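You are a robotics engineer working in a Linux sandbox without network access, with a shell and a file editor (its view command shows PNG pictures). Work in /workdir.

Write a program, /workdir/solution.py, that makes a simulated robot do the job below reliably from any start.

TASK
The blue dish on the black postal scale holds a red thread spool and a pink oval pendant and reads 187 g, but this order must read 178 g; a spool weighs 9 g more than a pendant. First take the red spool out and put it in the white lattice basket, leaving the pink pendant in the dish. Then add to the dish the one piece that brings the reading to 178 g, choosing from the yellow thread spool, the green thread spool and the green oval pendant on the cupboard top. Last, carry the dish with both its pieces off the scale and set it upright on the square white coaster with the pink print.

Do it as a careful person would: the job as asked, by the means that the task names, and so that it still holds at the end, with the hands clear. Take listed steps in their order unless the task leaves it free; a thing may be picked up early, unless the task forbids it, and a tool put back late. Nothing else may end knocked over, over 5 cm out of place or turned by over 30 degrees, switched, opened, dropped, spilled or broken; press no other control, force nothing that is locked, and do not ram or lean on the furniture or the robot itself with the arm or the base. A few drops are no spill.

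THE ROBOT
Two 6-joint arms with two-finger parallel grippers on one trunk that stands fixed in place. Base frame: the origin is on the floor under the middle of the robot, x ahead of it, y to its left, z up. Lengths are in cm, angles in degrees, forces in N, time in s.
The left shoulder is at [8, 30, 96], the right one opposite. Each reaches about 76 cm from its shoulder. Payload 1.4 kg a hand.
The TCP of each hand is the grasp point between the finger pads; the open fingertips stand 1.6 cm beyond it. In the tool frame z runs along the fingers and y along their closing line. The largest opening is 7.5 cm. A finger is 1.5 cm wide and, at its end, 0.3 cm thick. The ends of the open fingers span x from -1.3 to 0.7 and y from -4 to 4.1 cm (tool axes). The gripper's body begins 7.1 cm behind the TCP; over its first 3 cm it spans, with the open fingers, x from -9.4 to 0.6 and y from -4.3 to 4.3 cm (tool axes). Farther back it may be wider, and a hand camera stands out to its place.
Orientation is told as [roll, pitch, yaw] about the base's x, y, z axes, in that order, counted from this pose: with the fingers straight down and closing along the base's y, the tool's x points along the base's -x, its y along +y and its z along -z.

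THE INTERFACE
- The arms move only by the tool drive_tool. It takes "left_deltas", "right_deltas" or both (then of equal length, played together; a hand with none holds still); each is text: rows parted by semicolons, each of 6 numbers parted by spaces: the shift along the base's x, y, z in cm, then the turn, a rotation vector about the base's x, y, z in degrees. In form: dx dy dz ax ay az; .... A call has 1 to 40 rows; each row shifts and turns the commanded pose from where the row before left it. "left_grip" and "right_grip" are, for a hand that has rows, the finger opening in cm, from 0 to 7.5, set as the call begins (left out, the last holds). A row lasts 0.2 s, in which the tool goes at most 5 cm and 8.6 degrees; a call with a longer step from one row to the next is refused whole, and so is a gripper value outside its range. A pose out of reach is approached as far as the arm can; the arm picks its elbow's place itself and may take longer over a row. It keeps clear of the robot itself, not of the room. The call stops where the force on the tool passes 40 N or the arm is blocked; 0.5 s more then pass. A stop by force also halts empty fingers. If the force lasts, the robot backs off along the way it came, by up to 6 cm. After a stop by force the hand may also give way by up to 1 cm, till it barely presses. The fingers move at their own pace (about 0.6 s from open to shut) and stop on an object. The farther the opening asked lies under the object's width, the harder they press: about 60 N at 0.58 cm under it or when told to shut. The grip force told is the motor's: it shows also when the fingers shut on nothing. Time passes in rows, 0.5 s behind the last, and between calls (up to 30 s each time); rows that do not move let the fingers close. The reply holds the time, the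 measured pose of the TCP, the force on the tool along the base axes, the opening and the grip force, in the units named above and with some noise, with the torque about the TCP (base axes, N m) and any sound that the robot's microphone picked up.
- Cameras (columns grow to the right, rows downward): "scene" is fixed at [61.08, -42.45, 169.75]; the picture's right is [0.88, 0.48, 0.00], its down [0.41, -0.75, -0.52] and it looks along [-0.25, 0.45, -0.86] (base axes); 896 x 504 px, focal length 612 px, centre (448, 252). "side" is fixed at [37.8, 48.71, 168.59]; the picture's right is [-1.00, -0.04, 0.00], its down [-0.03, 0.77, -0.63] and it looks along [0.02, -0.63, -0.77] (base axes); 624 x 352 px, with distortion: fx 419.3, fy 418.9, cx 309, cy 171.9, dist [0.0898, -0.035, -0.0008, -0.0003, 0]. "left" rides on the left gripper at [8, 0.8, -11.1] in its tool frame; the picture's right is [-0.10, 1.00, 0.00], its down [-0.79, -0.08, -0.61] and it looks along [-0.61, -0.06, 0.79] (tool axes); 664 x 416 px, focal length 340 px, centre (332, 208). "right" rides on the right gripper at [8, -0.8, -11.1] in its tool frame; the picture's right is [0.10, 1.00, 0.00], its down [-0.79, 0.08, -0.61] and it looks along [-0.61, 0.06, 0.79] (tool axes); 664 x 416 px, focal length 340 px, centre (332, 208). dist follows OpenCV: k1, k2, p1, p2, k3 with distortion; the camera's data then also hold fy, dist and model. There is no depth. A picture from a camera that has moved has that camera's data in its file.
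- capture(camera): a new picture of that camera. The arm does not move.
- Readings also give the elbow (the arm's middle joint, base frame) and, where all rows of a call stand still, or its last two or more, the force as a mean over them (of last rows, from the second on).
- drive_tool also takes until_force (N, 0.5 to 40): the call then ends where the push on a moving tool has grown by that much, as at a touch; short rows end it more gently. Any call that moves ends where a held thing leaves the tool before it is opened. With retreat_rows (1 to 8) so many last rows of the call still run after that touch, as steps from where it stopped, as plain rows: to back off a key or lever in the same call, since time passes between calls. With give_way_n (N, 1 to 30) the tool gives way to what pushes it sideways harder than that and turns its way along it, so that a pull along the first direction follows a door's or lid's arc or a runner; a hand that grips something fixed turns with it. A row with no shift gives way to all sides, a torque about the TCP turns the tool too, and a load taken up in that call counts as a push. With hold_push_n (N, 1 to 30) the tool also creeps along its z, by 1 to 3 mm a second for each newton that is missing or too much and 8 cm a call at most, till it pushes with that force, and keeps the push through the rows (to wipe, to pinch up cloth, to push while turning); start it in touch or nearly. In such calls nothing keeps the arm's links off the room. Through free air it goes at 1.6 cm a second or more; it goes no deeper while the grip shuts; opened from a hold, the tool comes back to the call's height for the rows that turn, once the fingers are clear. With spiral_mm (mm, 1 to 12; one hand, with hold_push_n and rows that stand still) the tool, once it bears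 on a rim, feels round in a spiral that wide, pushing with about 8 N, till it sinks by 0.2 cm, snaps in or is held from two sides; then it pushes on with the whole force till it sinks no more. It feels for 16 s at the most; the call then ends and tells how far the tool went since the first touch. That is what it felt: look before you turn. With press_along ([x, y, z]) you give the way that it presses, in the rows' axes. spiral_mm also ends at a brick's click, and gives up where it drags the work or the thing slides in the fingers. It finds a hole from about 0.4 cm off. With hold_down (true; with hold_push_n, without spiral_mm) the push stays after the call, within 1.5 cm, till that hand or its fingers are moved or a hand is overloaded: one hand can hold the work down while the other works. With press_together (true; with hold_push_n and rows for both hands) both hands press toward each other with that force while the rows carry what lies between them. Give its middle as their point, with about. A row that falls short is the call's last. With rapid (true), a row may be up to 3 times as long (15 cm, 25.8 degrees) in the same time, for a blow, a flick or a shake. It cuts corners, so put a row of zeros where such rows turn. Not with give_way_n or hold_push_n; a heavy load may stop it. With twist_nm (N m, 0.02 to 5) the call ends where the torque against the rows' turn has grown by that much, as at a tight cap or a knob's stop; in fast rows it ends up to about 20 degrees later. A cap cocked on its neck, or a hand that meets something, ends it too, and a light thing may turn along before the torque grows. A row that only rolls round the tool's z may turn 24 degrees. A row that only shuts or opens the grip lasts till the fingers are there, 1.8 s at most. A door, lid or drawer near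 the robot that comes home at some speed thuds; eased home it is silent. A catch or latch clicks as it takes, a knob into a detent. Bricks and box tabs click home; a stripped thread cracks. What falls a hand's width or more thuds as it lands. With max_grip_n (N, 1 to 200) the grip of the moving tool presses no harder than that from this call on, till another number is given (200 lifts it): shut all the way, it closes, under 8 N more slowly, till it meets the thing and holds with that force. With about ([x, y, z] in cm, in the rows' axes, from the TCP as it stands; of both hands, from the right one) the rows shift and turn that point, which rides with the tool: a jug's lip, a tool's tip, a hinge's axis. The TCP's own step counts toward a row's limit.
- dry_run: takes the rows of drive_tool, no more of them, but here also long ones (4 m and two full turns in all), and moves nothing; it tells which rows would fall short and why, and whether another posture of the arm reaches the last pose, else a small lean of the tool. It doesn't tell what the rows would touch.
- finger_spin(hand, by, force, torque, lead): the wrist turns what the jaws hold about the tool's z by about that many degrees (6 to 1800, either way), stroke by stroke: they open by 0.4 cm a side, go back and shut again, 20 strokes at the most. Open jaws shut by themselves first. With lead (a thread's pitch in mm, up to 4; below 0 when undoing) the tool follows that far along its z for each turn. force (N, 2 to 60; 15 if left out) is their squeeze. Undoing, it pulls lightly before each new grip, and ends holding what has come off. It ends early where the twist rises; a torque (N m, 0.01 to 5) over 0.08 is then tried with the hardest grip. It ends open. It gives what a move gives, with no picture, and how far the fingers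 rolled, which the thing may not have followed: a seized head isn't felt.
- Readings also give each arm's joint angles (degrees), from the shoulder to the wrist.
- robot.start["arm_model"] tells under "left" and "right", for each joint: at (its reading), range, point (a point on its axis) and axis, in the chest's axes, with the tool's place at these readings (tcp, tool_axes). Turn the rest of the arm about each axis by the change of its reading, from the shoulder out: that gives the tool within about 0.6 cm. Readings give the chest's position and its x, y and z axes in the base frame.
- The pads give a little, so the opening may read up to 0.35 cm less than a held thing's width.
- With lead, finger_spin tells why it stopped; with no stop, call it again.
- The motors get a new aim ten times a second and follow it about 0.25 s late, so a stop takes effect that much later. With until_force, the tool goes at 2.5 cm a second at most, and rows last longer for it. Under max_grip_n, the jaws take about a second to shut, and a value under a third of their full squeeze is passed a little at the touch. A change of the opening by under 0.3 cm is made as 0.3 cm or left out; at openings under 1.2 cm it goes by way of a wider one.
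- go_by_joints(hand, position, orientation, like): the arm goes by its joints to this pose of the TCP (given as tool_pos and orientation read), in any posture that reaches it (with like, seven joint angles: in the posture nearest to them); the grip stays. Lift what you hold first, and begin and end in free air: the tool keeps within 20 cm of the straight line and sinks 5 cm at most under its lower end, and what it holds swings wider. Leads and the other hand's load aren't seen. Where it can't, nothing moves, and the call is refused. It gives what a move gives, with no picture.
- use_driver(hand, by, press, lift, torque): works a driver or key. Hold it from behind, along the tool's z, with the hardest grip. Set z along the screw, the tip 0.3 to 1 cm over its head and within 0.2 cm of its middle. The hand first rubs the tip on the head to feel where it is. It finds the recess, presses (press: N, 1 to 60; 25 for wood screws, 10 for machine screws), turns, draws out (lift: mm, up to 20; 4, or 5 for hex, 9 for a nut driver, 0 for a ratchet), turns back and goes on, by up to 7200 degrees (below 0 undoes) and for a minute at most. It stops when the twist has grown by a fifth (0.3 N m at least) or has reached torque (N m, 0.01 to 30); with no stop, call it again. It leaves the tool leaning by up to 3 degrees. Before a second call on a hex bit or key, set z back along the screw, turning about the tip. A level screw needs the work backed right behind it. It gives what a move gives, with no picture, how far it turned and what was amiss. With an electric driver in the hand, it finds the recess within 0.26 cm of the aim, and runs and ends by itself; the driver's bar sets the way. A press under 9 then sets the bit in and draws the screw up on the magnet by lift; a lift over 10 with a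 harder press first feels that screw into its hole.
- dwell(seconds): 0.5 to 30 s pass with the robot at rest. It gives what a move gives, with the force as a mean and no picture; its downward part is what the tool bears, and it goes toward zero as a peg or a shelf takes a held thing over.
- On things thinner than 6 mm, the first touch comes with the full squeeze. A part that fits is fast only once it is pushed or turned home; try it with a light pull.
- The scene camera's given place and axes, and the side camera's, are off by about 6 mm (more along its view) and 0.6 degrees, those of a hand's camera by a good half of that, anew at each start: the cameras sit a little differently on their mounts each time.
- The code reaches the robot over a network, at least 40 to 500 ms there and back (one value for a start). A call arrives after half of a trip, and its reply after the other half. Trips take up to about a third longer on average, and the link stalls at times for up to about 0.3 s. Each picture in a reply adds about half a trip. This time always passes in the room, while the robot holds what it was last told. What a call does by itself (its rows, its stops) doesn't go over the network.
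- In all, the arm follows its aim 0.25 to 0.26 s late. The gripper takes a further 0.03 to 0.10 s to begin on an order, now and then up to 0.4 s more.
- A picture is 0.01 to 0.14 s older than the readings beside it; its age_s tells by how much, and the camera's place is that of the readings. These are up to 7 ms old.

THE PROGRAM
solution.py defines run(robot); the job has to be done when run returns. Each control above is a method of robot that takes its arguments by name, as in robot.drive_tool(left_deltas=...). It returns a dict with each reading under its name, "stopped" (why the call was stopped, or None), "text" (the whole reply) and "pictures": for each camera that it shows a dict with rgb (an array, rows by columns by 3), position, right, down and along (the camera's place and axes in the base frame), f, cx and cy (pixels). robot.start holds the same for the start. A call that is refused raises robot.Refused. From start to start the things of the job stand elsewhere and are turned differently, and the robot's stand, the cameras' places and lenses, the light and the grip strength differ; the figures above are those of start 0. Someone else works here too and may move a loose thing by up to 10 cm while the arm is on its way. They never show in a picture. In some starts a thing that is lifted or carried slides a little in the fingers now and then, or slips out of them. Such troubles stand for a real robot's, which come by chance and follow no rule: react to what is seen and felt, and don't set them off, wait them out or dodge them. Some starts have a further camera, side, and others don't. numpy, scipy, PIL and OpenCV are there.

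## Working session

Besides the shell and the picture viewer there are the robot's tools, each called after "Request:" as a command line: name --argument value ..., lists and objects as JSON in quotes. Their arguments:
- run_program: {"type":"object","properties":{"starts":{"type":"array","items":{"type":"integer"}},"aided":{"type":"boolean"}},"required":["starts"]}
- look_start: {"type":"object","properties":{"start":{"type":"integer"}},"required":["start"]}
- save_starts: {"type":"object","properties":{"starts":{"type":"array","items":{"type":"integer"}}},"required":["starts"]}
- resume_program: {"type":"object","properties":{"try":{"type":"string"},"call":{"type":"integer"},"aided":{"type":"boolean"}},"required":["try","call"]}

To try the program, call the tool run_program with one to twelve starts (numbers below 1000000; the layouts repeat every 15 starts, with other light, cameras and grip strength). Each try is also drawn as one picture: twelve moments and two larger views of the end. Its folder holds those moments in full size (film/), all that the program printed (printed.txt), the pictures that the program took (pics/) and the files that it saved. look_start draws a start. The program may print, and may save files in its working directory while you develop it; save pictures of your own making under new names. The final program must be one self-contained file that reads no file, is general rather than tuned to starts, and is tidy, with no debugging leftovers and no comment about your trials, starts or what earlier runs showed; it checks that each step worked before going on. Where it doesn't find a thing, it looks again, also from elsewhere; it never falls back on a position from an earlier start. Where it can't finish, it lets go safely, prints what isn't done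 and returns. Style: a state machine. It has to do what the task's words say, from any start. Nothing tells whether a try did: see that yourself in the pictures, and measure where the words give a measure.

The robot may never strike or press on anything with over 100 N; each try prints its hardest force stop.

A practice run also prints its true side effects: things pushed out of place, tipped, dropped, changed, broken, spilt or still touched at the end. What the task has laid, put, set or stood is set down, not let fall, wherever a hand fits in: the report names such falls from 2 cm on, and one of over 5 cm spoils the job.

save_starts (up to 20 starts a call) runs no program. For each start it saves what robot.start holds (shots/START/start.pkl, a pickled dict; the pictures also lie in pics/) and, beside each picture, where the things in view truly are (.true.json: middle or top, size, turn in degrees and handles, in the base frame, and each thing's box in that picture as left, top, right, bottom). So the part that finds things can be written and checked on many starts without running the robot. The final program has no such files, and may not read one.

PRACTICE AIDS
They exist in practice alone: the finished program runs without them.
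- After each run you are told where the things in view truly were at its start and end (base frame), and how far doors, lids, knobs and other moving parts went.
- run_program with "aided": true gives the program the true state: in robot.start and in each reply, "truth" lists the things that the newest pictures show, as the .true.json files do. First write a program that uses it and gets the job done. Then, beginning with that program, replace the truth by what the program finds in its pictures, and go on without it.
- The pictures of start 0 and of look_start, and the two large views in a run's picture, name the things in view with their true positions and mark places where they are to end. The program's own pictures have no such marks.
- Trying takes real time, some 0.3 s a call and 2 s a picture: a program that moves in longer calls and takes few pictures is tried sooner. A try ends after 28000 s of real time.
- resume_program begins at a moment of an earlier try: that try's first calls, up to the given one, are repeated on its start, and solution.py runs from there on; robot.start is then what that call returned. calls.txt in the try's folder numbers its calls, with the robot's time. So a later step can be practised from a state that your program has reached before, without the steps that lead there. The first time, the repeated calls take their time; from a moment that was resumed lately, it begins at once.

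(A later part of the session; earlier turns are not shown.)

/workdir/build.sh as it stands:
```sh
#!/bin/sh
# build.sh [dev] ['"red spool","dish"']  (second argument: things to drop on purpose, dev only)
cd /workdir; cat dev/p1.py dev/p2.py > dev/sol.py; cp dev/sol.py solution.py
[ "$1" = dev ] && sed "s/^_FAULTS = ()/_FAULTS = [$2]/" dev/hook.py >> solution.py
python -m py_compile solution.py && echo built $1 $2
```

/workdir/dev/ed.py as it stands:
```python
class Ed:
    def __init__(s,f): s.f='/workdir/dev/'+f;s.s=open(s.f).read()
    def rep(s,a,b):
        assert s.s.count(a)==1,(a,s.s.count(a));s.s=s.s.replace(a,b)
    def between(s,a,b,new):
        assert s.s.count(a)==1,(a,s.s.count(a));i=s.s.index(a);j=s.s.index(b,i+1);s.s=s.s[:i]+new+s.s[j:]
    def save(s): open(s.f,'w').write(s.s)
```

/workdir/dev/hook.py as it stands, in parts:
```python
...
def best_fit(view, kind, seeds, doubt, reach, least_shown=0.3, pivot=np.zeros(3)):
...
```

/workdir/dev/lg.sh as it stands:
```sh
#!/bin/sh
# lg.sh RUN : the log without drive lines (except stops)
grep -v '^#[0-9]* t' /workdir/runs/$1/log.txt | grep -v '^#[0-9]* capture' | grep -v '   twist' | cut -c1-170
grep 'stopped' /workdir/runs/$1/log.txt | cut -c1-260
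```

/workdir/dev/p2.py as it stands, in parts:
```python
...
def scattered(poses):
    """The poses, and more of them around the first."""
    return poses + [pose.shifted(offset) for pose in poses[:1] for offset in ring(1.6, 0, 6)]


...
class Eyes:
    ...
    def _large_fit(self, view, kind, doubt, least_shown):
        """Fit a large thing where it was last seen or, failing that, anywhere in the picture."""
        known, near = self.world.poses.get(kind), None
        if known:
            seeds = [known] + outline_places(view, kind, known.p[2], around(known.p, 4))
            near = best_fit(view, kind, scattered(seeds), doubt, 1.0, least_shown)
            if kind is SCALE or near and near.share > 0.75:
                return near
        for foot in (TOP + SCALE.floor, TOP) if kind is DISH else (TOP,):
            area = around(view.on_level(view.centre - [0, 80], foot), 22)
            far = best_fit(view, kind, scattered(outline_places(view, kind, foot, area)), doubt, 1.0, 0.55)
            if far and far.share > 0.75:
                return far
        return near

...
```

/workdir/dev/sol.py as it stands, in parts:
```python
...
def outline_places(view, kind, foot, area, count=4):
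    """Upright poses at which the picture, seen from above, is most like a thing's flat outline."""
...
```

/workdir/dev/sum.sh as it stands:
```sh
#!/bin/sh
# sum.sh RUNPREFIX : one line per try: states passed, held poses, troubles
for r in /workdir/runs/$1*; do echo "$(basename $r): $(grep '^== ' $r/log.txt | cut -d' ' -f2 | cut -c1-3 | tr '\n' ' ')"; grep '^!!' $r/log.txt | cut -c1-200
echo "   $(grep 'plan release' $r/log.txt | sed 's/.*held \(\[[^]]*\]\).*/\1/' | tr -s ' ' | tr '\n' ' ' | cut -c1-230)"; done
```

Request:
run_program --starts '[24,25,26,27]' --aided true

```text
start 24: the program ran to its end; ended at 343 s after 221 calls; force stops 0; side effects: none; picture: runs/015_start24/film.png
truly, at the start (base frame, cm): thread spool middle [57.2, -7.8, 89.3], turned -94.0 degrees; white basket middle [52.0, -26.0, 88.0], turned -90.0 degrees; green resin pendant middle [50.3, 7.5, 85.4], turned 33.0 degrees; blue bead dish middle [57.6, -6.0, 89.3], turned -90.0 degrees; pink inked coaster middle [65.2, 15.9, 85.2], turned -25.0 degrees; pink paper tape middle [52.8, -28.5, 86.0], turned -141.0 degrees; purple paper tape middle [50.8, -22.7, 86.8], turned -141.0 degrees; thread spool middle [46.0, 18.0, 87.1], turned -90.0 degrees; postal scale tare button middle [47.2, -11.5, 86.9], slid to -0.0 (shut 0.0, open 0.2); thread spool middle [64.0, 26.0, 87.1], turned -90.0 degrees; postal scale middle [55.8, -6.0, 85.9], turned -90.0 degrees; sponge middle [70.0, -30.0, 86.6]; pink resin pendant middle [59.1, -5.7, 87.6], turned -87.0 degrees; desk lamp middle [63.9, -44.0, 107.8], turned -90.0 degrees; desk lamp switch middle [71.1, -48.7, 87.2], slid to -0.0 (shut 0.0, open 0.2); tags drawer middle [81.2, 26.0, 87.4], slid to 0.0 (shut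 0.0, open 11.0)
truly, at the end (base frame, cm): thread spool middle [54.3, -24.6, 87.4], turned -124.0 degrees; white basket middle [52.0, -26.0, 88.0], turned -90.0 degrees; green resin pendant middle [64.9, 14.8, 86.5], turned 31.0 degrees; blue bead dish middle [65.3, 16.0, 87.9], turned -92.0 degrees; pink inked coaster middle [65.2, 15.9, 85.2], turned -26.0 degrees; purple paper tape middle [50.8, -22.7, 86.8], turned -141.0 degrees; thread spool middle [46.0, 18.0, 87.1], turned -90.0 degrees; pink paper tape middle [52.8, -28.5, 86.0], turned -141.0 degrees; postal scale tare button middle [47.2, -11.5, 86.9], slid to -0.0 (shut 0.0, open 0.2); postal scale middle [55.8, -6.0, 85.9], turned -90.0 degrees; thread spool middle [64.0, 26.0, 87.1], turned -90.0 degrees
truly, parts that move: postal scale tare button slides from 0 (shut) to 2 (open) mm: -0 at the start, -0 to -0 on the way, -0 at the end; desk lamp switch slides from 0 (shut) to 2 (open) mm: -0 at the start, -0 to -0 on the way, -0 at the end; tags drawer slides from 0 (shut) to 110 (open) mm: 0 at the start, 0 to 0 on the way, 0 at the end; thread drawer slides from 0 (shut) to 110 (open) mm: 0 at the start, 0 to 0 on the way, 0 at the end; resin lamp drawer slides from 0 (shut) to 105 (open) mm: 0 at the start, 0 to 0 on the way, 0 at the end; charms drawer slides from 0 (shut) to 110 (open) mm: 0 at the start, 0 to 0 on the way, 0 at the end; clips drawer slides from 0 (shut) to 110 (open) mm: 0 at the start, 0 to 0 on the way, 0 at the end; glue remover spray trigger turns from 0 (shut) to 20 (open) degrees: -0 at the start, -0 to -0 on the way, -0 at the end
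CARRY: the left arm doesn't reach there
CARRY: the left arm doesn't reach there

start 25: the program ran to its end; ended at 189 s after 140 calls; force stops 0; side effects: none; picture: runs/015_start25/film.png
truly, at the start (base frame, cm): thread spool middle [52.2, -2.8, 89.3], turned -94.0 degrees; white basket middle [47.0, -21.0, 88.0], turned -90.0 degrees; green resin pendant middle [48.4, 13.4, 85.4], turned -21.0 degrees; blue bead dish middle [52.6, -1.0, 89.3], turned -90.0 degrees; pink inked coaster middle [58.9, 16.2, 85.2], turned -154.0 degrees; thread spool middle [41.0, 23.0, 87.1], turned -90.0 degrees; pink paper tape middle [47.8, -23.5, 86.0], turned -141.0 degrees; thread spool middle [59.0, 31.0, 87.1], turned -90.0 degrees; purple paper tape middle [45.8, -17.7, 86.8], turned -141.0 degrees; postal scale tare button middle [42.2, -6.5, 86.9], slid to -0.0 (shut 0.0, open 0.2); postal scale middle [50.8, -1.0, 85.9], turned -90.0 degrees; pink resin pendant middle [54.1, -0.7, 87.6], turned -87.0 degrees; sponge middle [65.0, -25.0, 86.6]; desk lamp middle [58.9, -39.0, 107.8], turned -90.0 degrees; tags drawer middle [76.2, 31.0, 87.4], slid to 0.0 (shut 0.0, open 11.0); charms drawer middle [76.2, 31.0, 94.3], slid to 0.0 (shut 0.0, open 11.0)
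truly, at the end (base frame, cm): thread spool middle [49.8, -19.8, 87.4], turned -124.0 degrees; white basket middle [47.7, -20.9, 88.0], turned -90.0 degrees; green resin pendant middle [58.1, 15.0, 86.6], turned 7.0 degrees; blue bead dish middle [58.7, 16.2, 87.9], turned -91.0 degrees; pink inked coaster middle [58.9, 16.2, 85.2], turned -154.0 degrees; thread spool middle [41.0, 23.0, 87.1], turned -90.0 degrees; pink paper tape middle [48.5, -23.5, 86.0], turned -140.0 degrees; purple paper tape middle [46.5, -17.6, 86.8], turned -141.0 degrees; postal scale tare button middle [42.2, -6.5, 86.9], slid to -0.0 (shut 0.0, open 0.2); thread spool middle [59.0, 31.0, 87.1], turned -90.0 degrees; desk lamp middle [58.9, -39.0, 107.8], turned -90.0 degrees; postal scale middle [50.8, -1.0, 85.9], turned -90.0 degrees; pink resin pendant middle [60.1, 16.0, 86.1], turned -47.0 degrees; sponge middle [65.0, -25.0, 86.6]
truly, parts that move: postal scale tare button slides from 0 (shut) to 2 (open) mm: -0 at the start, -0 to -0 on the way, -0 at the end; tags drawer slides from 0 (shut) to 110 (open) mm: 0 at the start, 0 to 0 on the way, 0 at the end; charms drawer slides from 0 (shut) to 110 (open) mm: 0 at the start, 0 to 0 on the way, 0 at the end; erasers drawer slides from 0 (shut) to 110 (open) mm: 0 at the start, 0 to 0 on the way, 0 at the end; tape drawer slides from 0 (shut) to 110 (open) mm: 0 at the start, 0 to 0 on the way, 0 at the end; resin lamp start key slides from 0 (shut) to 2 (open) mm: -0 at the start, -0 to -0 on the way, -0 at the end; glue remover spray trigger turns from 0 (shut) to 20 (open) degrees: -0 at the start, -0 to -0 on the way, -0 at the end; desk lamp switch slides from 0 (shut) to 2 (open) mm: -0 at the start, -0 to -0 on the way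, -0 at the end

start 26: the program ran to its end; ended at 230 s after 144 calls; force stops 0; side effects: none; picture: runs/015_start26/film.png
truly, at the start (base frame, cm): thread spool middle [52.2, -2.8, 89.3], turned -94.0 degrees; white basket middle [47.0, -21.0, 88.0], turned -90.0 degrees; green resin pendant middle [44.6, 12.9, 85.4], turned -15.0 degrees; blue bead dish middle [52.6, -1.0, 89.3], turned -90.0 degrees; pink inked coaster middle [57.3, 20.9, 85.2], turned 134.0 degrees; thread spool middle [41.0, 23.0, 87.1], turned -90.0 degrees; pink paper tape middle [47.8, -23.5, 86.0], turned -141.0 degrees; thread spool middle [59.0, 31.0, 87.1], turned -90.0 degrees; purple paper tape middle [45.8, -17.7, 86.8], turned -141.0 degrees; postal scale tare button middle [42.2, -6.5, 86.9], slid to -0.0 (shut 0.0, open 0.2); postal scale middle [50.8, -1.0, 85.9], turned -90.0 degrees; pink resin pendant middle [54.1, -0.7, 87.6], turned -87.0 degrees; sponge middle [65.0, -25.0, 86.6]; desk lamp middle [58.9, -39.0, 107.8], turned -90.0 degrees; tags drawer middle [76.2, 31.0, 87.4], slid to 0.0 (shut 0.0, open 11.0); charms drawer middle [76.2, 31.0, 94.3], slid to 0.0 (shut 0.0, open 11.0)
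truly, at the end (base frame, cm): thread spool middle [49.6, -19.7, 87.4], turned -134.0 degrees; white basket middle [47.2, -21.0, 88.0], turned -90.0 degrees; green resin pendant middle [56.9, 20.5, 86.6], turned -9.0 degrees; blue bead dish middle [57.2, 20.9, 87.9], turned -92.0 degrees; pink inked coaster middle [57.3, 20.9, 85.2], turned 134.0 degrees; thread spool middle [41.0, 23.0, 87.1], turned -90.0 degrees; pink paper tape middle [48.0, -23.5, 86.0], turned -141.0 degrees; purple paper tape middle [46.0, -17.7, 86.8], turned -141.0 degrees; postal scale tare button middle [42.2, -6.5, 86.9], slid to -0.0 (shut 0.0, open 0.2); thread spool middle [59.0, 31.0, 87.1], turned -90.0 degrees; pink resin pendant middle [58.9, 21.2, 86.1], turned -87.0 degrees; desk lamp middle [58.9, -39.0, 107.8], turned -90.0 degrees; postal scale middle [50.8, -1.0, 85.9], turned -90.0 degrees; sponge middle [65.0, -25.0, 86.6]; desk lamp switch middle [66.1, -43.7, 87.2], slid to -0.0 (shut 0.0, open 0.2)
truly, parts that move: postal scale tare button slides from 0 (shut) to 2 (open) mm: -0 at the start, -0 to -0 on the way, -0 at the end; tags drawer slides from 0 (shut) to 110 (open) mm: 0 at the start, 0 to 0 on the way, 0 at the end; charms drawer slides from 0 (shut) to 110 (open) mm: 0 at the start, 0 to 0 on the way, 0 at the end; erasers drawer slides from 0 (shut) to 110 (open) mm: 0 at the start, 0 to 0 on the way, 0 at the end; tape drawer slides from 0 (shut) to 110 (open) mm: 0 at the start, 0 to 0 on the way, 0 at the end; resin lamp start key slides from 0 (shut) to 2 (open) mm: -0 at the start, -0 to -0 on the way, -0 at the end; desk lamp switch slides from 0 (shut) to 2 (open) mm: -0 at the start, -0 to -0 on the way, -0 at the end; glue remover spray trigger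 turns from 0 (shut) to 20 (open) degrees: -0 at the start, -0 to -0 on the way, -0 at the end

start 27: the program ran to its end; ended at 242 s after 182 calls; force stops 0; side effects: none; picture: runs/015_start27/film.png
truly, at the start (base frame, cm): thread spool middle [52.2, -2.8, 89.3], turned -94.0 degrees; white basket middle [47.0, -21.0, 88.0], turned -90.0 degrees; green resin pendant middle [40.2, 13.5, 85.4], turned 173.0 degrees; blue bead dish middle [52.6, -1.0, 89.3], turned -90.0 degrees; pink inked coaster middle [56.2, 17.1, 85.2], turned -161.0 degrees; thread spool middle [41.0, 23.0, 87.1], turned -90.0 degrees; pink paper tape middle [47.8, -23.5, 86.0], turned -141.0 degrees; thread spool middle [59.0, 31.0, 87.1], turned -90.0 degrees; purple paper tape middle [45.8, -17.7, 86.8], turned -141.0 degrees; postal scale tare button middle [42.2, -6.5, 86.9], slid to -0.0 (shut 0.0, open 0.2); postal scale middle [50.8, -1.0, 85.9], turned -90.0 degrees; pink resin pendant middle [54.1, -0.7, 87.6], turned -87.0 degrees; sponge middle [65.0, -25.0, 86.6]; desk lamp middle [58.9, -39.0, 107.8], turned -90.0 degrees; tags drawer middle [76.2, 31.0, 87.4], slid to 0.0 (shut 0.0, open 11.0); charms drawer middle [76.2, 31.0, 94.3], slid to 0.0 (shut 0.0, open 11.0)
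truly, at the end (base frame, cm): thread spool middle [49.1, -19.7, 87.4], turned -134.0 degrees; white basket middle [47.0, -21.0, 88.0], turned -90.0 degrees; green resin pendant middle [54.6, 16.3, 86.4], turned 158.0 degrees; blue bead dish middle [56.1, 17.0, 87.9], turned -87.0 degrees; pink inked coaster middle [56.2, 17.1, 85.2], turned -161.0 degrees; thread spool middle [41.0, 23.0, 87.1], turned -90.0 degrees; pink paper tape middle [47.8, -23.5, 86.0], turned -141.0 degrees; purple paper tape middle [45.8, -17.7, 86.8], turned -141.0 degrees; postal scale tare button middle [42.2, -6.5, 86.9], slid to -0.0 (shut 0.0, open 0.2); thread spool middle [59.2, 32.3, 87.1], turned -91.0 degrees; pink resin pendant middle [57.6, 17.8, 86.1], turned -78.0 degrees; desk lamp middle [58.9, -39.0, 107.8], turned -90.0 degrees; postal scale middle [50.8, -1.0, 85.9], turned -90.0 degrees; sponge middle [65.0, -25.0, 86.6]; desk lamp switch middle [66.1, -43.7, 87.2], slid to -0.0 (shut 0.0, open 0.2)
truly, parts that move: postal scale tare button slides from 0 (shut) to 2 (open) mm: -0 at the start, -0 to -0 on the way, -0 at the end; tags drawer slides from 0 (shut) to 110 (open) mm: 0 at the start, 0 to 0 on the way, 0 at the end; charms drawer slides from 0 (shut) to 110 (open) mm: 0 at the start, 0 to 0 on the way, 0 at the end; erasers drawer slides from 0 (shut) to 110 (open) mm: 0 at the start, 0 to 0 on the way, 0 at the end; tape drawer slides from 0 (shut) to 110 (open) mm: 0 at the start, 0 to 0 on the way, 0 at the end; desk lamp switch slides from 0 (shut) to 2 (open) mm: -0 at the start, -0 to -0 on the way, -0 at the end; glue remover spray trigger turns from 0 (shut) to 20 (open) degrees: -0 at the start, -0 to -0 on the way, -0 at the end; clips drawer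 slides from 0 (shut) to 110 (open) mm: 0 at the start, 0 to 0 on the way, 0 at the end
CHECK: the dish on the coaster doesn't show
```

```bash
cd /workdir; dev/sum.sh 015 | grep -v '^   '; dev/lg.sh 015_start27 | awk '/^== carry the dish/{p=1} p' | cut -c1-160
```

```text
015_start24: sur cho che sea app app tak car car set che cho che sea app tak app che sea app tak car rec sur cho che sea app tak car set che cho che sea app tak car rec sur cho che sea app tak car set che cho fin 
!! MOVED belief of basket [-8.41 -5.09  0.  ]
!! MOVED belief of dish [8.86 2.61 0.  ]
!! Setback("the left arm doesn't reach there")
!! MOVED belief of coaster [8.28 2.75 0.  ]
!! Setback("the left arm doesn't reach there")
015_start25: sur cho che sea app tak car car set che cho che sea app tak car car set che cho che sea app tak car car set che cho fin 
!! MOVED belief of basket [6.93 4.15 0.  ]
!! MOVED belief of dish [4.41 7.87 0.  ]
!! MOVED belief of coaster [-1.93 -4.36  0.  ]
015_start26: sur cho che sea app tak car car car set che cho che sea app tak car car set che cho che sea app tak car car set che cho fin 
!! MOVED belief of basket [0.36 5.18 0.  ]
!! MOVED belief of dish [-7.27 -1.78  0.  ]
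!! MOVED belief of coaster [-3.02 -7.42  0.  ]
015_start27: sur cho che sea app tak car car set che cho che sea app tak car car set che cho che sea app tak car set che rec sur cho che sea app tak car set che cho fin 
!! MOVED belief of basket [ 5.86 -0.87  0.  ]
!! MOVED belief of dish [ 2.78 -8.1   0.  ]
!! MOVED belief of coaster [2.73 6.48 0.  ]
!! Setback("the dish on the coaster doesn't show")
== carry the dish on the coaster cpu 15.6
   plan release [55.4  28.37 89.54] heading 35 az -2 lean 20 held [ 1.07 -4.64  5.13] [-6.53 19.75 36.32] foot [-0.   0.   0.4]
   fit dish [58.81 23.67 89.2 ] lean 0.4 share 0.95 shown 0.73 err [-0.    0.08 -0.05] true tilt 1
   NOFIT coaster 11
   NOFIT coaster 10 [56.17 17.27 85.01] share 1.00 shown 0.38
   NOFIT coaster 4 [ 43.69 -29.03  86.19] share 0.25 shown 1.00
   plan release [55.4  28.37 89.53] heading 35 az -2 lean 20 held [ 1.07 -4.63  5.11] [-6.46 19.78 36.36] foot [-0.   0.   0.4]
== set_down the dish on the coaster cpu 16.0
   lowered, off [ 0.12 -0.01  0.1 ] 0.3deg
   fit dish [59.1  24.04 88.5 ] lean 0.2 share 0.97 shown 0.73 err [-0.01  0.15 -0.05] true tilt 0
   NOFIT coaster 11
   NOFIT coaster 10 [56.12 17.29 85.  ] share 1.00 shown 0.39
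   plan release [55.42 28.35 89.51] heading 35 az -2 lean 20 held [ 1.08 -4.61  5.09] [-6.49 19.82 36.47] foot [-0.   0.   0.4]
   lowered, off [-0.1  -0.01 -0.29] 0.3deg
   lowered, off [0.04 0.03 0.09] 0.2deg
== check the dish on the coaster cpu 16.2
   fit dish [59.08 24.16 85.18] lean 4.5 share 0.98 shown 1.00 err [ 0.03  0.15 -0.08] true tilt 5
   NOFIT coaster 11
   fit coaster [55.89 18.17 84.58] lean 4.2 share 0.96 shown 0.74 err [-0.3   1.06 -0.42] true tilt 0
!! Setback("the dish on the coaster doesn't show")
== recover the dish on the coaster cpu 16.5
== survey the dish on the coaster cpu 16.5
   fit scale [50.5  -1.42 85.51] lean 0.9 share 1.00 shown 1.00 err [-0.3  -0.41  0.51] true tilt 0
   fit coaster [55.76 16.83 85.68] lean 0.1 share 0.62 shown 1.00 err [-0.44 -0.27  0.68] true tilt 0
   fit basket [ 46.68 -20.06  86.88] lean 0.3 share 1.00 shown 1.00 err [-0.33  0.93  1.88] true tilt 0
   NOFIT dish 4 [58.52 24.12 85.98] share 0.98 shown 0.50
   NOFIT pendant that lies face down 1 [ 64.57 -22.64  85.01] share 0.25 shown 1.00
   NOFIT pendant that lies face down 1 [40.35 24.25 85.  ] share 0.13 shown 0.81
== choose the dish on the coaster cpu 17.3
== check the dish on the coaster cpu 17.3
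   fit dish [59.06 24.21 85.33] lean 4.2 share 1.00 shown 1.00 err [0.01 0.19 0.08] true tilt 5
   fit coaster [55.89 18.24 84.15] lean 4.2 share 0.98 shown 0.62 err [-0.3   1.13 -0.85] true tilt 0
   NOFIT yellow spool 1 [56.14 23.6  85.31] share 0.49 shown 0.77
   fit yellow spool [57.06 23.28 84.83] lean 7.3 share 0.56 shown 0.80
   fit green spool [59.7  32.67 84.91] lean 1.1 share 0.88 shown 0.83
== search the dish on the coaster cpu 17.7
   fit dish [59.03 24.22 85.44] lean 4.2 share 1.00 shown 1.00 err [-0.02  0.19  0.18] true tilt 5
== approach the dish on the coaster cpu 17.9
   plan grasp [53.56 27.21 88.92] heading 65 az -3 lean 22
   fit dish [58.84 25.23 84.83] lean 0.3 share 0.98 shown 0.96 err [-0.16  1.02 -0.42] true tilt 5
   fit pink pendant [60.43 26.05 85.45] lean 0.5 share 0.76 shown 1.00 err [-0.27  1.55 -0.3 ] true tilt 5
   plan grasp [53.61 27.28 88.92] heading 65 az -3 lean 22
== take the dish on the coaster cpu 18.1
   lowered, off [ 0.05 -0.   -0.09] 0.3deg
   fit dish [58.87 24.55 84.84] lean 0.5 share 0.90 shown 0.92 err [-0.11  0.37 -0.41] true tilt 5
   lowered, off [ 0.03 -0.02 -0.12] 0.1deg
   fit dish [59.1  24.16 85.06] lean 0.4 share 0.90 shown 0.86 err [ 0.08 -0.04 -0.19] true tilt 5
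   fit dish [58.07 24.86 87.02] lean 2.4 share 0.91 shown 0.72 err [ 0.03  0.14 -0.03] true tilt 7
== carry the dish on the coaster cpu 18.5
   plan release [51.12 19.54 89.04] heading 60 az -13 lean 21 held [ 0.86 -4.58  4.69] [-2.32 21.74 61.38] foot [-0.   0.   0.4]
   fit dish [56.45 17.3  89.25] lean 0.8 share 0.94 shown 0.72 err [ 0.02  0.18 -0.1 ] true tilt 5
   fit coaster [56.14 17.79 85.01] lean 4.0 share 1.00 shown 0.57 err [-0.06  0.67  0.01] true tilt 0
   plan release [51.2  19.52 89.06] heading 60 az -13 lean 21 held [ 0.84 -4.59  4.72] [-2.36 21.75 61.13] foot [-0.   0.   0.4]
== set_down the dish on the coaster cpu 18.7
   lowered, off [-0.19  0.    0.39] 0.5deg
   fit dish [56.09 17.3  88.75] lean 0.5 share 0.88 shown 0.72 err [ 0.01  0.11 -0.1 ] true tilt 2
   fit coaster [56.24 17.33 85.02] lean 0.6 share 0.95 shown 0.53 err [0.04 0.22 0.02] true tilt 0
   plan release [51.22 19.59 89.06] heading 60 az -13 lean 21 held [ 0.85 -4.58  4.71] [-2.32 21.84 61.19] foot [-0.   0.   0.4]
   lowered, off [-0.06 -0.04 -0.34] 0.1deg
   lowered, off [-0.11  0.01  0.02] 0.4deg
== check the dish on the coaster cpu 18.8
   fit dish [56.18 17.4  85.36] lean 0.9 share 0.99 shown 1.00 err [0.06 0.37 0.01] true tilt 0
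   NOFIT coaster 11
   NOFIT coaster 10 [78.8  31.18 85.11] share 0.42 shown 0.86
== choose  cpu 19.2
== finish  cpu 19.2
```

```bash
cd /workdir && python - <<'E'
import sys; sys.path.insert(0,'dev')
from ed import Ed
e=Ed('p2.py')
e.rep('''            far = best_fit(view, kind, scattered(outline_places(view, kind, foot, area)), doubt, 1.0, 0.55)
            if far and far.share > 0.75:
''','''            far = best_fit(view, kind, scattered(outline_places(view, kind, foot, area)), doubt, 1.0, 0.35)
            if far and far.share > (0.75 if far.shown > 0.55 else 0.92):
''')
e.save()
E
./build.sh dev
```

```text
built dev
```

Request:
save_starts --starts '[1001,2517,7340,12345,40404,77777,100003,250001,333334,500002,612345,777001,888890,999999]'

```text
shots/1001: start.pkl, pics/000_scene.true.json, pics/000_right.true.json, pics/000_left.true.json, pics/000_side.true.json
shots/2517: start.pkl, pics/000_scene.true.json, pics/000_right.true.json, pics/000_left.true.json, pics/000_side.true.json
shots/7340: start.pkl, pics/000_scene.true.json, pics/000_right.true.json, pics/000_left.true.json, pics/000_side.true.json
shots/12345: start.pkl, pics/000_scene.true.json, pics/000_right.true.json, pics/000_left.true.json, pics/000_side.true.json
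shots/40404: start.pkl, pics/000_scene.true.json, pics/000_right.true.json, pics/000_left.true.json, pics/000_side.true.json
shots/77777: start.pkl, pics/000_scene.true.json, pics/000_right.true.json, pics/000_left.true.json, pics/000_side.true.json
shots/100003: start.pkl, pics/000_scene.true.json, pics/000_right.true.json, pics/000_left.true.json, pics/000_side.true.json
shots/250001: start.pkl, pics/000_scene.true.json, pics/000_right.true.json, pics/000_left.true.json, pics/000_side.true.json
shots/333334: start.pkl, pics/000_scene.true.json, pics/000_right.true.json, pics/000_left.true.json, pics/000_side.true.json
shots/500002: start.pkl, pics/000_scene.true.json, pics/000_right.true.json, pics/000_left.true.json, pics/000_side.true.json
shots/612345: start.pkl, pics/000_scene.true.json, pics/000_right.true.json, pics/000_left.true.json, pics/000_side.true.json
shots/777001: start.pkl, pics/000_scene.true.json, pics/000_right.true.json, pics/000_left.true.json, pics/000_side.true.json
shots/888890: start.pkl, pics/000_scene.true.json, pics/000_right.true.json, pics/000_left.true.json, pics/000_side.true.json
shots/999999: start.pkl, pics/000_scene.true.json, pics/000_right.true.json, pics/000_left.true.json, pics/000_side.true.json
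```

```bash
cd /workdir && ./build.sh dev '"red spool"'
```

```text
built dev "red spool"
```

Request:
run_program --starts '[10,21,25,30]' --aided true

```text
start 10: the program ran to its end; ended at 626 s after 432 calls; force stops 0; side effects: none; picture: runs/017_start10/film.png
truly, at the start (base frame, cm): thread spool middle [52.2, -2.8, 89.3], turned -94.0 degrees; white basket middle [47.0, -21.0, 88.0], turned -90.0 degrees; green resin pendant middle [48.4, 13.4, 85.4], turned -21.0 degrees; blue bead dish middle [52.6, -1.0, 89.3], turned -90.0 degrees; pink inked coaster middle [58.9, 16.2, 85.2], turned -154.0 degrees; thread spool middle [41.0, 23.0, 87.1], turned -90.0 degrees; pink paper tape middle [47.8, -23.5, 86.0], turned -141.0 degrees; thread spool middle [59.0, 31.0, 87.1], turned -90.0 degrees; purple paper tape middle [45.8, -17.7, 86.8], turned -141.0 degrees; postal scale tare button middle [42.2, -6.5, 86.9], slid to -0.0 (shut 0.0, open 0.2); postal scale middle [50.8, -1.0, 85.9], turned -90.0 degrees; pink resin pendant middle [54.1, -0.7, 87.6], turned -87.0 degrees; sponge middle [65.0, -25.0, 86.6]; desk lamp middle [58.9, -39.0, 107.8], turned -90.0 degrees; tags drawer middle [76.2, 31.0, 87.4], slid to 0.0 (shut 0.0, open 11.0); charms drawer middle [76.2, 31.0, 94.3], slid to 0.0 (shut 0.0, open 11.0)
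truly, at the end (base frame, cm): thread spool middle [46.4, -20.9, 87.3], turned -85.0 degrees; white basket middle [47.0, -21.0, 88.0], turned -90.0 degrees; green resin pendant middle [58.0, 16.9, 86.6], turned -42.0 degrees; blue bead dish middle [58.6, 16.3, 87.9], turned -96.0 degrees; pink inked coaster middle [58.9, 16.2, 85.2], turned -154.0 degrees; thread spool middle [41.0, 23.0, 87.1], turned -90.0 degrees; pink paper tape middle [47.8, -23.5, 86.0], turned -141.0 degrees; purple paper tape middle [45.8, -17.7, 86.8], turned -141.0 degrees; postal scale tare button middle [42.2, -6.5, 86.9], slid to -0.0 (shut 0.0, open 0.2); thread spool middle [59.0, 31.0, 87.1], turned -90.0 degrees; desk lamp middle [58.9, -39.0, 107.8], turned -90.0 degrees; postal scale middle [50.8, -1.0, 85.9], turned -90.0 degrees; sponge middle [65.0, -25.0, 86.6]; pink resin pendant middle [60.3, 15.5, 86.1], turned -92.0 degrees; desk lamp switch middle [66.1, -43.7, 87.2], slid to -0.0 (shut 0.0, open 0.2)
truly, parts that move: postal scale tare button slides from 0 (shut) to 2 (open) mm: -0 at the start, -0 to -0 on the way, -0 at the end; tags drawer slides from 0 (shut) to 110 (open) mm: 0 at the start, 0 to 0 on the way, 0 at the end; charms drawer slides from 0 (shut) to 110 (open) mm: 0 at the start, 0 to 0 on the way, 0 at the end; erasers drawer slides from 0 (shut) to 110 (open) mm: 0 at the start, 0 to 0 on the way, 0 at the end; thread drawer slides from 0 (shut) to 110 (open) mm: 0 at the start, 0 to 0 on the way, 0 at the end; tape drawer slides from 0 (shut) to 110 (open) mm: 0 at the start, 0 to 0 on the way, 0 at the end; resin lamp start key slides from 0 (shut) to 2 (open) mm: -0 at the start, -0 to -0 on the way, -0 at the end; desk lamp switch slides from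 0 (shut) to 2 (open) mm: -0 at the start, -0 to -0 on the way, -0 at the end
CARRY: dropped
GRASP: the hand doesn't come into line for the red spool in the basket
GRASP: the hand doesn't come into line for the red spool in the basket

start 21: the program ran to its end; ended at 278 s after 197 calls; force stops 0; side effects: none; picture: runs/017_start21/film.png
truly, at the start (base frame, cm): thread spool middle [52.2, -2.8, 89.3], turned -94.0 degrees; white basket middle [47.0, -21.0, 88.0], turned -90.0 degrees; green resin pendant middle [41.1, 14.6, 85.4], turned 38.0 degrees; blue bead dish middle [52.6, -1.0, 89.3], turned -90.0 degrees; pink inked coaster middle [58.8, 17.2, 85.2], turned 98.0 degrees; thread spool middle [41.0, 23.0, 87.1], turned -90.0 degrees; pink paper tape middle [47.8, -23.5, 86.0], turned -141.0 degrees; thread spool middle [59.0, 31.0, 87.1], turned -90.0 degrees; purple paper tape middle [45.8, -17.7, 86.8], turned -141.0 degrees; postal scale tare button middle [42.2, -6.5, 86.9], slid to -0.0 (shut 0.0, open 0.2); postal scale middle [50.8, -1.0, 85.9], turned -90.0 degrees; pink resin pendant middle [54.1, -0.7, 87.6], turned -87.0 degrees; sponge middle [65.0, -25.0, 86.6]; desk lamp middle [58.9, -39.0, 107.8], turned -90.0 degrees; tags drawer middle [76.2, 31.0, 87.4], slid to 0.0 (shut 0.0, open 11.0); charms drawer middle [76.2, 31.0, 94.3], slid to 0.0 (shut 0.0, open 11.0)
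truly, at the end (base frame, cm): thread spool middle [48.9, -22.0, 87.6], turned -38.0 degrees; white basket middle [47.3, -20.9, 88.0], turned -90.0 degrees; green resin pendant middle [58.6, 17.0, 86.6], turned 21.0 degrees; blue bead dish middle [58.9, 17.4, 87.9], turned -87.0 degrees; pink inked coaster middle [58.8, 17.2, 85.2], turned 98.0 degrees; thread spool middle [41.0, 23.0, 87.1], turned -90.0 degrees; pink paper tape middle [48.1, -23.4, 86.0], turned -142.0 degrees; purple paper tape middle [46.1, -17.6, 86.8], turned -141.0 degrees; postal scale tare button middle [42.2, -6.5, 86.9], slid to -0.0 (shut 0.0, open 0.2); thread spool middle [59.0, 31.0, 87.1], turned -90.0 degrees; desk lamp middle [58.9, -39.0, 107.8], turned -90.0 degrees; postal scale middle [50.8, -1.0, 85.9], turned -90.0 degrees; pink resin pendant middle [60.4, 17.9, 86.1], turned -85.0 degrees; sponge middle [65.0, -25.0, 86.6]; desk lamp switch middle [66.1, -43.7, 87.2], slid to -0.0 (shut 0.0, open 0.2)
truly, parts that move: postal scale tare button slides from 0 (shut) to 2 (open) mm: -0 at the start, -0 to -0 on the way, -0 at the end; tags drawer slides from 0 (shut) to 110 (open) mm: 0 at the start, 0 to 0 on the way, 0 at the end; charms drawer slides from 0 (shut) to 110 (open) mm: 0 at the start, 0 to 0 on the way, 0 at the end; erasers drawer slides from 0 (shut) to 110 (open) mm: 0 at the start, 0 to 0 on the way, 0 at the end; tape drawer slides from 0 (shut) to 110 (open) mm: 0 at the start, 0 to 0 on the way, 0 at the end; clips drawer slides from 0 (shut) to 110 (open) mm: 0 at the start, 0 to 0 on the way, 0 at the end; desk lamp switch slides from 0 (shut) to 2 (open) mm: -0 at the start, -0 to -0 on the way, -0 at the end; glue remover spray trigger turns from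 0 (shut) to 20 (open) degrees: -0 at the start, -0 to -0 on the way, -0 at the end
CARRY: dropped

start 25: the program ran to its end; ended at 246 s after 133 calls; force stops 0; side effects: none; picture: runs/017_start25/film.png
truly, at the start (base frame, cm): thread spool middle [52.2, -2.8, 89.3], turned -94.0 degrees; white basket middle [47.0, -21.0, 88.0], turned -90.0 degrees; green resin pendant middle [48.4, 13.4, 85.4], turned -21.0 degrees; blue bead dish middle [52.6, -1.0, 89.3], turned -90.0 degrees; pink inked coaster middle [58.9, 16.2, 85.2], turned -154.0 degrees; thread spool middle [41.0, 23.0, 87.1], turned -90.0 degrees; pink paper tape middle [47.8, -23.5, 86.0], turned -141.0 degrees; thread spool middle [59.0, 31.0, 87.1], turned -90.0 degrees; purple paper tape middle [45.8, -17.7, 86.8], turned -141.0 degrees; postal scale tare button middle [42.2, -6.5, 86.9], slid to -0.0 (shut 0.0, open 0.2); postal scale middle [50.8, -1.0, 85.9], turned -90.0 degrees; pink resin pendant middle [54.1, -0.7, 87.6], turned -87.0 degrees; sponge middle [65.0, -25.0, 86.6]; desk lamp middle [58.9, -39.0, 107.8], turned -90.0 degrees; tags drawer middle [76.2, 31.0, 87.4], slid to 0.0 (shut 0.0, open 11.0); charms drawer middle [76.2, 31.0, 94.3], slid to 0.0 (shut 0.0, open 11.0)
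truly, at the end (base frame, cm): thread spool middle [51.2, -12.9, 86.4], turned -117.0 degrees; white basket middle [47.0, -21.0, 88.0], turned -90.0 degrees; green resin pendant middle [48.4, 13.4, 85.4], turned -21.0 degrees; blue bead dish middle [52.0, -3.4, 89.3], turned -89.0 degrees; pink inked coaster middle [58.9, 16.2, 85.2], turned -154.0 degrees; thread spool middle [41.0, 23.0, 87.1], turned -90.0 degrees; pink paper tape middle [47.8, -23.5, 86.0], turned -141.0 degrees; purple paper tape middle [45.8, -17.7, 86.8], turned -141.0 degrees; postal scale tare button middle [42.2, -6.5, 86.9], slid to -0.0 (shut 0.0, open 0.2); thread spool middle [59.0, 31.0, 87.1], turned -90.0 degrees; desk lamp middle [58.9, -39.0, 107.8], turned -90.0 degrees; postal scale middle [50.8, -1.0, 85.9], turned -90.0 degrees; pink resin pendant middle [53.5, -3.1, 87.6], turned -86.0 degrees; sponge middle [65.0, -25.0, 86.6]
truly, parts that move: postal scale tare button slides from 0 (shut) to 2 (open) mm: -0 at the start, -0 to -0 on the way, -0 at the end; tags drawer slides from 0 (shut) to 110 (open) mm: 0 at the start, 0 to 0 on the way, 0 at the end; charms drawer slides from 0 (shut) to 110 (open) mm: 0 at the start, 0 to 0 on the way, 0 at the end; erasers drawer slides from 0 (shut) to 110 (open) mm: 0 at the start, 0 to 0 on the way, 0 at the end; tape drawer slides from 0 (shut) to 110 (open) mm: 0 at the start, 0 to 0 on the way, 0 at the end; resin lamp start key slides from 0 (shut) to 2 (open) mm: -0 at the start, -0 to -0 on the way, -0 at the end; glue remover spray trigger turns from 0 (shut) to 20 (open) degrees: -0 at the start, -0 to -0 on the way, -0 at the end; desk lamp switch slides from 0 (shut) to 2 (open) mm: -0 at the start, -0 to -0 on the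 way, -0 at the end
CARRY: dropped
APPROACH: the red spool isn't where it was
APPROACH: the red spool isn't where it was
APPROACH: the red spool isn't where it was
APPROACH: the red spool isn't where it was
APPROACH: the red spool isn't where it was
APPROACH: the red spool isn't where it was
APPROACH: the red spool isn't where it was
APPROACH: the red spool isn't where it was
APPROACH: the red spool isn't where it was
Not done: the red spool in the basket.
Not done: the green pendant in the dish.
Not done: the dish on the coaster.

start 30: the program ran to its end; ended at 393 s after 211 calls; force stops 0; side effects: none; picture: runs/017_start30/film.png
truly, at the start (base frame, cm): thread spool middle [52.2, -2.8, 89.3], turned -94.0 degrees; white basket middle [47.0, -21.0, 88.0], turned -90.0 degrees; green resin pendant middle [39.7, 12.0, 85.4], turned 100.0 degrees; blue bead dish middle [52.6, -1.0, 89.3], turned -90.0 degrees; pink inked coaster middle [60.9, 17.8, 85.2], turned -80.0 degrees; thread spool middle [41.0, 23.0, 87.1], turned -90.0 degrees; pink paper tape middle [47.8, -23.5, 86.0], turned -141.0 degrees; thread spool middle [59.0, 31.0, 87.1], turned -90.0 degrees; purple paper tape middle [45.8, -17.7, 86.8], turned -141.0 degrees; postal scale tare button middle [42.2, -6.5, 86.9], slid to -0.0 (shut 0.0, open 0.2); postal scale middle [50.8, -1.0, 85.9], turned -90.0 degrees; pink resin pendant middle [54.1, -0.7, 87.6], turned -87.0 degrees; sponge middle [65.0, -25.0, 86.6]; desk lamp middle [58.9, -39.0, 107.8], turned -90.0 degrees; tags drawer middle [76.2, 31.0, 87.4], slid to 0.0 (shut 0.0, open 11.0); charms drawer middle [76.2, 31.0, 94.3], slid to 0.0 (shut 0.0, open 11.0)
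truly, at the end (base frame, cm): thread spool middle [44.8, -22.3, 86.7], turned 167.0 degrees; white basket middle [47.0, -21.0, 88.0], turned -90.0 degrees; green resin pendant middle [59.8, 17.7, 86.5], turned 75.0 degrees; blue bead dish middle [60.9, 17.9, 87.9], turned -90.0 degrees; pink inked coaster middle [60.9, 17.8, 85.2], turned -80.0 degrees; thread spool middle [41.0, 23.0, 87.1], turned -90.0 degrees; purple paper tape middle [45.8, -17.7, 86.8], turned -141.0 degrees; pink paper tape middle [48.0, -23.4, 86.0], turned -141.0 degrees; postal scale tare button middle [42.2, -6.5, 86.9], slid to -0.0 (shut 0.0, open 0.2); thread spool middle [59.0, 31.0, 87.1], turned -90.0 degrees; desk lamp middle [58.9, -39.0, 107.8], turned -90.0 degrees; postal scale middle [50.8, -1.0, 85.9], turned -90.0 degrees; sponge middle [65.0, -25.0, 86.6]; pink resin pendant middle [62.5, 18.3, 86.1], turned -86.0 degrees; desk lamp switch middle [66.1, -43.7, 87.2], slid to -0.0 (shut 0.0, open 0.2)
truly, parts that move: postal scale tare button slides from 0 (shut) to 2 (open) mm: -0 at the start, -0 to -0 on the way, -0 at the end; tags drawer slides from 0 (shut) to 110 (open) mm: 0 at the start, 0 to 0 on the way, 0 at the end; charms drawer slides from 0 (shut) to 110 (open) mm: 0 at the start, 0 to 0 on the way, 0 at the end; erasers drawer slides from 0 (shut) to 110 (open) mm: 0 at the start, 0 to 0 on the way, 0 at the end; thread drawer slides from 0 (shut) to 110 (open) mm: 0 at the start, 0 to 0 on the way, 0 at the end; tape drawer slides from 0 (shut) to 110 (open) mm: 0 at the start, 0 to 0 on the way, 0 at the end; clips drawer slides from 0 (shut) to 110 (open) mm: 0 at the start, 0 to 0 on the way, 0 at the end; desk lamp switch slides from 0 (shut) to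 2 (open) mm: -0 at the start, -0 to -0 on the way, -0 at the end
CARRY: dropped
APPROACH: the hand doesn't come into line for the red spool in the basket
APPROACH: the hand doesn't come into line for the red spool in the basket
```

```bash
cd /workdir; grep -v '^#[0-9]* t' runs/017_start25/log.txt | grep -v twist | awk '/DROPPED/{p=1} p' | cut -c1-150 | head -48; echo ......; grep -v '^#[0-9]* t' runs/017_start30/log.txt | grep -v 'twist\|capture' | awk '/^== approach/{n++} n>=2' | cut -c1-150 | head -24
```

```text
!! DROPPED red spool 0.58 [ 49.51 -13.52  96.58]
!! Setback('dropped')
== recover the red spool in the basket cpu 3.6
== survey the red spool in the basket cpu 3.6
#35 capture v009_scene
   fit scale [50.63 -1.35 84.86] lean 0.1 share 1.00 shown 1.00 err [-0.17 -0.35 -0.14] true tilt 0
   fit coaster [58.7  15.99 84.59] lean 0.2 share 1.00 shown 1.00 err [-0.2  -0.21 -0.41] true tilt 0
   fit basket [ 46.38 -21.64  85.95] lean 0.3 share 1.00 shown 1.00 err [-0.63 -0.62  0.95] true tilt 0
   fit dish [51.23 -4.25 87.59] lean 0.6 share 0.98 shown 1.00 err [-0.79 -0.86  0.84] true tilt 0
#36 capture v010_side
== choose the red spool in the basket cpu 4.4
== check the red spool in the basket cpu 4.4
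#39 capture v011_right
   fit basket [ 46.7  -21.41  85.49] lean 0.8 share 1.00 shown 0.97 err [-0.26 -0.39  0.49] true tilt 0
   NOFIT red spool 4 [ 50.8  -12.37  85.02] share 0.24 shown 0.68
   fit red spool [ 52.3  -12.92  85.73] lean 65.7 share 0.73 shown 0.67 err [1.27 1.93 0.22] true tilt 90
   fit purple tape [ 46.01 -17.97  85.41] lean 0.3 share 0.86 shown 1.00 err [ 0.22 -0.27  0.11] true tilt 0
   fit pink tape [ 47.87 -23.9   85.41] lean 0.2 share 1.00 shown 1.00 err [ 0.06 -0.4   0.16] true tilt 0
== search the red spool in the basket cpu 6.2
#41 capture v012_right
   NOFIT red spool 4 [ 51.17 -13.58  84.95] share 0.21 shown 1.00
   fit red spool [ 53.66 -13.82  85.87] lean 85.7 share 0.56 shown 1.00 err [ 0.53  0.   -0.37] true tilt 90
== approach the red spool in the basket cpu 7.8
   plan grasp [ 51.52 -13.34  87.04] heading 65 az 20 lean 30
#43 capture v013_right
   NOFIT red spool 4 [ 53.69 -13.46  86.51] share 0.25 shown 1.00
   NOFIT red spool 121 [ 51.51 -13.83  85.28] share 0.37 shown 1.00
!! Setback("the red spool isn't where it was")
== recover the red spool in the basket cpu 10.8
== survey the red spool in the basket cpu 10.8
#46 capture v014_scene
   fit scale [50.63 -1.34 84.84] lean 0.1 share 1.00 shown 1.00 err [-0.16 -0.34 -0.16] true tilt 0
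   fit coaster [58.68 15.94 84.63] lean 0.1 share 1.00 shown 1.00 err [-0.22 -0.26 -0.37] true tilt 0
   fit basket [ 46.39 -21.63  85.95] lean 0.3 share 1.00 shown 1.00 err [-0.63 -0.62  0.95] true tilt 0
   fit dish [51.2  -4.29 87.64] lean 0.6 share 0.97 shown 1.00 err [-0.82 -0.9   0.89] true tilt 0
#47 capture v015_side
== choose the red spool in the basket cpu 11.5
== check the red spool in the basket cpu 11.5
#50 capture v016_right
   fit basket [ 46.85 -21.15  85.9 ] lean 0.1 share 1.00 shown 0.96 err [-0.15 -0.15  0.9 ] true tilt 0
   NOFIT red spool 4 [ 53.29 -14.04  86.39] share 0.31 shown 0.93
   fit red spool [ 52.3  -12.61  85.68] lean 65.4 share 0.77 shown 0.60 err [1.25 2.24 0.17] true tilt 90
   fit purple tape [ 45.98 -17.79  85.5 ] lean 0.1 share 0.86 shown 1.00 err [ 0.18 -0.1   0.2 ] true tilt 0
   fit pink tape [ 47.85 -23.69  85.53] lean 0.3 share 1.00 shown 1.00 err [ 0.05 -0.19  0.28] true tilt 0
== search the red spool in the basket cpu 13.4
#52 capture v017_right
   NOFIT red spool 4 [ 51.63 -12.84  84.95] share 0.25 shown 1.00
   fit red spool [ 53.64 -13.87  85.94] lean 86.1 share 0.63 shown 1.00 err [ 0.5  -0.05 -0.31] true tilt 90
......
== approach the red spool in the basket cpu 7.7
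   plan grasp [ 56.71 -13.39  87.16] heading -71 az 18 lean 14
   fit red spool [ 57.7  -15.97  86.39] lean 88.7 share 0.70 shown 1.00 err [ 0.23 -0.06  0.04] true tilt 90
   fit red spool [ 57.63 -15.88  86.31] lean 83.8 share 0.81 shown 1.00 err [0.17 0.02 0.14] true tilt 90
   NOFIT yellow spool 1 [ 62.13 -22.45  85.01] share 0.11 shown 1.00
   NOFIT yellow spool 1 [ 62.87 -23.06  85.11] share 0.15 shown 1.00
   NOFIT green spool 1 [ 64.5  -23.5   84.98] share 0.21 shown 0.92
   NOFIT green spool 1 [ 64.56 -23.57  84.95] share 0.20 shown 0.95
   plan grasp [ 56.59 -14.09  87.12] heading 21 az 17 lean 20
== approach the red spool in the basket cpu 9.7
   plan grasp [ 56.59 -14.09  87.12] heading 21 az 17 lean 20
   fit red spool [ 57.68 -15.83  86.36] lean 90.2 share 1.00 shown 1.00 err [ 0.29  0.11 -0.05] true tilt 90
   NOFIT yellow spool 1 [ 61.46 -25.8   85.02] share 0.10 shown 1.00
   NOFIT yellow spool 1 [ 60.5  -25.76  85.14] share 0.10 shown 1.00
   NOFIT green spool 0
   NOFIT green spool 0
   plan grasp [ 56.94 -14.06  87.16] heading -251 az 17 lean 14
== approach the red spool in the basket cpu 10.4
   plan grasp [ 56.94 -14.06  87.16] heading -251 az 17 lean 14
   fit red spool [ 57.32 -15.92  86.49] lean 90.4 share 0.76 shown 1.00 err [-0.09  0.01  0.08] true tilt 90
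   NOFIT yellow spool 0
   NOFIT yellow spool 0
   NOFIT green spool 0
   NOFIT green spool 0
```

```bash
cd /workdir && grep -v 'twist\|capture' runs/017_start10/log.txt | awk '/DROPPED/{d=1} d&&/^== approach/{p=1} p' | cut -c1-150 | head -42
```

```text
== approach the red spool in the basket cpu 8.6
   plan grasp [50.5  -3.85 91.02] heading 42 az 30 lean 25
#57 t82.9 r 3 d [-0.15 -1.88 -0.28] 11deg -> [48.32 -5.52 97.86] F [-2.9, -1.2, -1.1] w 4.2 0.2 {'right_grip': np.float64(4.199921255246899)}  
   fit dish [52.6  -2.51 86.76] lean 0.1 share 0.99 shown 0.90 err [ 0.21 -0.71  0.01] true tilt 0
   fit red spool [49.3  -5.18 90.97] lean 105.7 share 0.61 shown 0.86 err [ 0.71 -0.3   0.79] true tilt 50
   fit red spool [49.25 -5.23 91.04] lean 106.2 share 0.63 shown 0.85 err [ 0.64 -0.35  0.84] true tilt 50
   fit pink pendant [54.12 -1.52 87.34] lean 0.2 share 0.64 shown 1.00 err [ 0.12 -0.22  0.09] true tilt 0
   fit pink pendant [54.1  -1.54 87.4 ] lean 3.5 share 0.71 shown 1.00 err [ 0.11 -0.22  0.15] true tilt 0
   plan grasp [50.66 -4.24 91.07] heading 35 az 30 lean 25
#59 t86.2 r 2 d [ 2.29  1.3  -0.13] 8deg -> [50.6  -4.14 97.55] F [-11.5, -5.6, -4.8] w 4.2 0.0   
== take the red spool in the basket cpu 10.4
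#60 t87.7 r 3 d [ 0.04 -0.07 -1.87] 1deg -> [50.66 -4.32 95.86] F [-2.7, -1.9, 0.2] w 4.2 0.0 {'until_force': 20.0}  
#61 t89.0 r 2 d [-0.    0.05 -1.03] 0deg -> [50.68 -4.39 94.29] F [-5.5, -3.3, -0.4] w 4.2 0.0 {'until_force': 20.0}  
   lowered, off [ 0.02 -0.15  0.48] 0.6deg
   fit dish [52.74 -2.17 86.73] lean 1.3 share 0.88 shown 0.82 err [ 0.29 -0.35 -0.02] true tilt 0
   fit red spool [49.24 -4.93 91.01] lean 106.5 share 0.63 shown 0.85 err [0.58 0.03 0.8 ] true tilt 50
   fit red spool [49.15 -5.02 91.12] lean 110.7 share 0.74 shown 0.84 err [ 0.44 -0.09  0.76] true tilt 50
#63 t92.0 r 3 d [-0.08  0.29 -1.79] 1deg -> [50.68 -4.17 92.46] F [4.6, 1.3, 0.7] w 4.2 0.1 {'until_force': 20.0}  
#64 t93.2 r 2 d [-0.11  0.18 -0.87] 0deg -> [50.59 -3.99 91.56] F [5.2, 2.6, 1.5] w 4.2 0.0 {'until_force': 20.0}  
#65 t94.1 r 1 d [-0.05  0.05 -0.42] 0deg -> [50.6  -3.95 91.2 ] F [-0.7, -0.9, 1.1] w 4.2 0.1 {'until_force': 20.0}  
#66 t95.1 r 1 d [-0.05  0.02 -0.4 ] 0deg -> [50.55 -3.92 90.63] F [10.1, 6.1, 0.5] w 4.2 0.1 {'until_force': 20.0}  
   lowered, off [ 0.03 -0.   -0.1 ] 0.2deg
   fit dish [52.66 -1.93 86.84] lean 0.4 share 0.86 shown 0.62 err [ 0.25 -0.15  0.09] true tilt 0
   NOFIT red spool 3 [48.76 -6.05 91.06] share 0.30 shown 0.57
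   NOFIT red spool 120 [49.28 -4.83 90.95] share 0.55 shown 0.62
#68 t97.4 r 1 d [0. 0. 0.] 0deg -> [50.46 -3.98 90.43] F [-1.7, -1.3, -0.3] w 1.51 59.0 {'right_grip': 0.0}  
#69 t98.5 r 2 d [ 0.24 -0.36 -0.57] 1deg -> [50.68 -4.07 90.91] F [-7.5, -3.9, -1.0] w 1.65 0.2   
#70 t99.6 r 1 d [0. 0. 0.] 0deg -> [50.68 -4.07 90.92] F [-3.8, -2.0, -0.7] w 4.41 0.1 {'right_grip': np.float64(4.403642942655322)}  
#71 t101.7 r 7 d [-0.02  0.02  4.  ] 0deg -> [50.62 -4.1  94.57] F [-5.6, -2.8, -3.1] w 4.41 0.1   
#72 t102.9 r 2 d [0.   0.   3.09] 3deg -> [50.78 -3.96 96.62] F [9.6, 5.6, 1.8] w 4.41 0.1   
== approach the red spool in the basket cpu 12.7
   plan grasp [50.79 -4.02 91.44] heading 37 az 30 lean 25
#73 t104.3 r 2 d [-2.43 -1.91  1.04] 3deg -> [48.18 -5.81 98.1 ] F [8.8, 5.6, 3.3] w 4.41 0.1   
   fit dish [51.84 -2.95 86.69] lean 0.6 share 0.96 shown 0.91 err [ 0.16 -0.53 -0.06] true tilt 0
   NOFIT red spool 4 [48.72 -5.47 91.02] share 0.32 shown 0.89
   fit red spool [48.48 -5.55 90.07] lean 105.1 share 0.92 shown 0.73 err [-0.13 -0.75  0.51] true tilt 79
   NOFIT pink pendant 3 [53.21 -2.12 87.56] share 0.54 shown 1.00
   NOFIT pink pendant 3 [52.78 -2.45 87.97] share 0.57 shown 1.00
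   plan grasp [49.87 -4.56 90.22] heading 35 az 30 lean 20
#75 t107.9 r 1 d [ 1.64  1.27 -0.46] 1deg -> [49.93 -4.78 98.59] F [-12.3, -7.1, -5.1] w 4.41 0.0   
== take the red spool in the basket cpu 15.1
#76 t110.0 r 5 d [-0.04  0.15 -2.88] 4deg -> [49.89 -4.67 95.67] F [-5.5, -3.0, -1.3] w 4.41 0.1 {'until_force': 20.0}  
```

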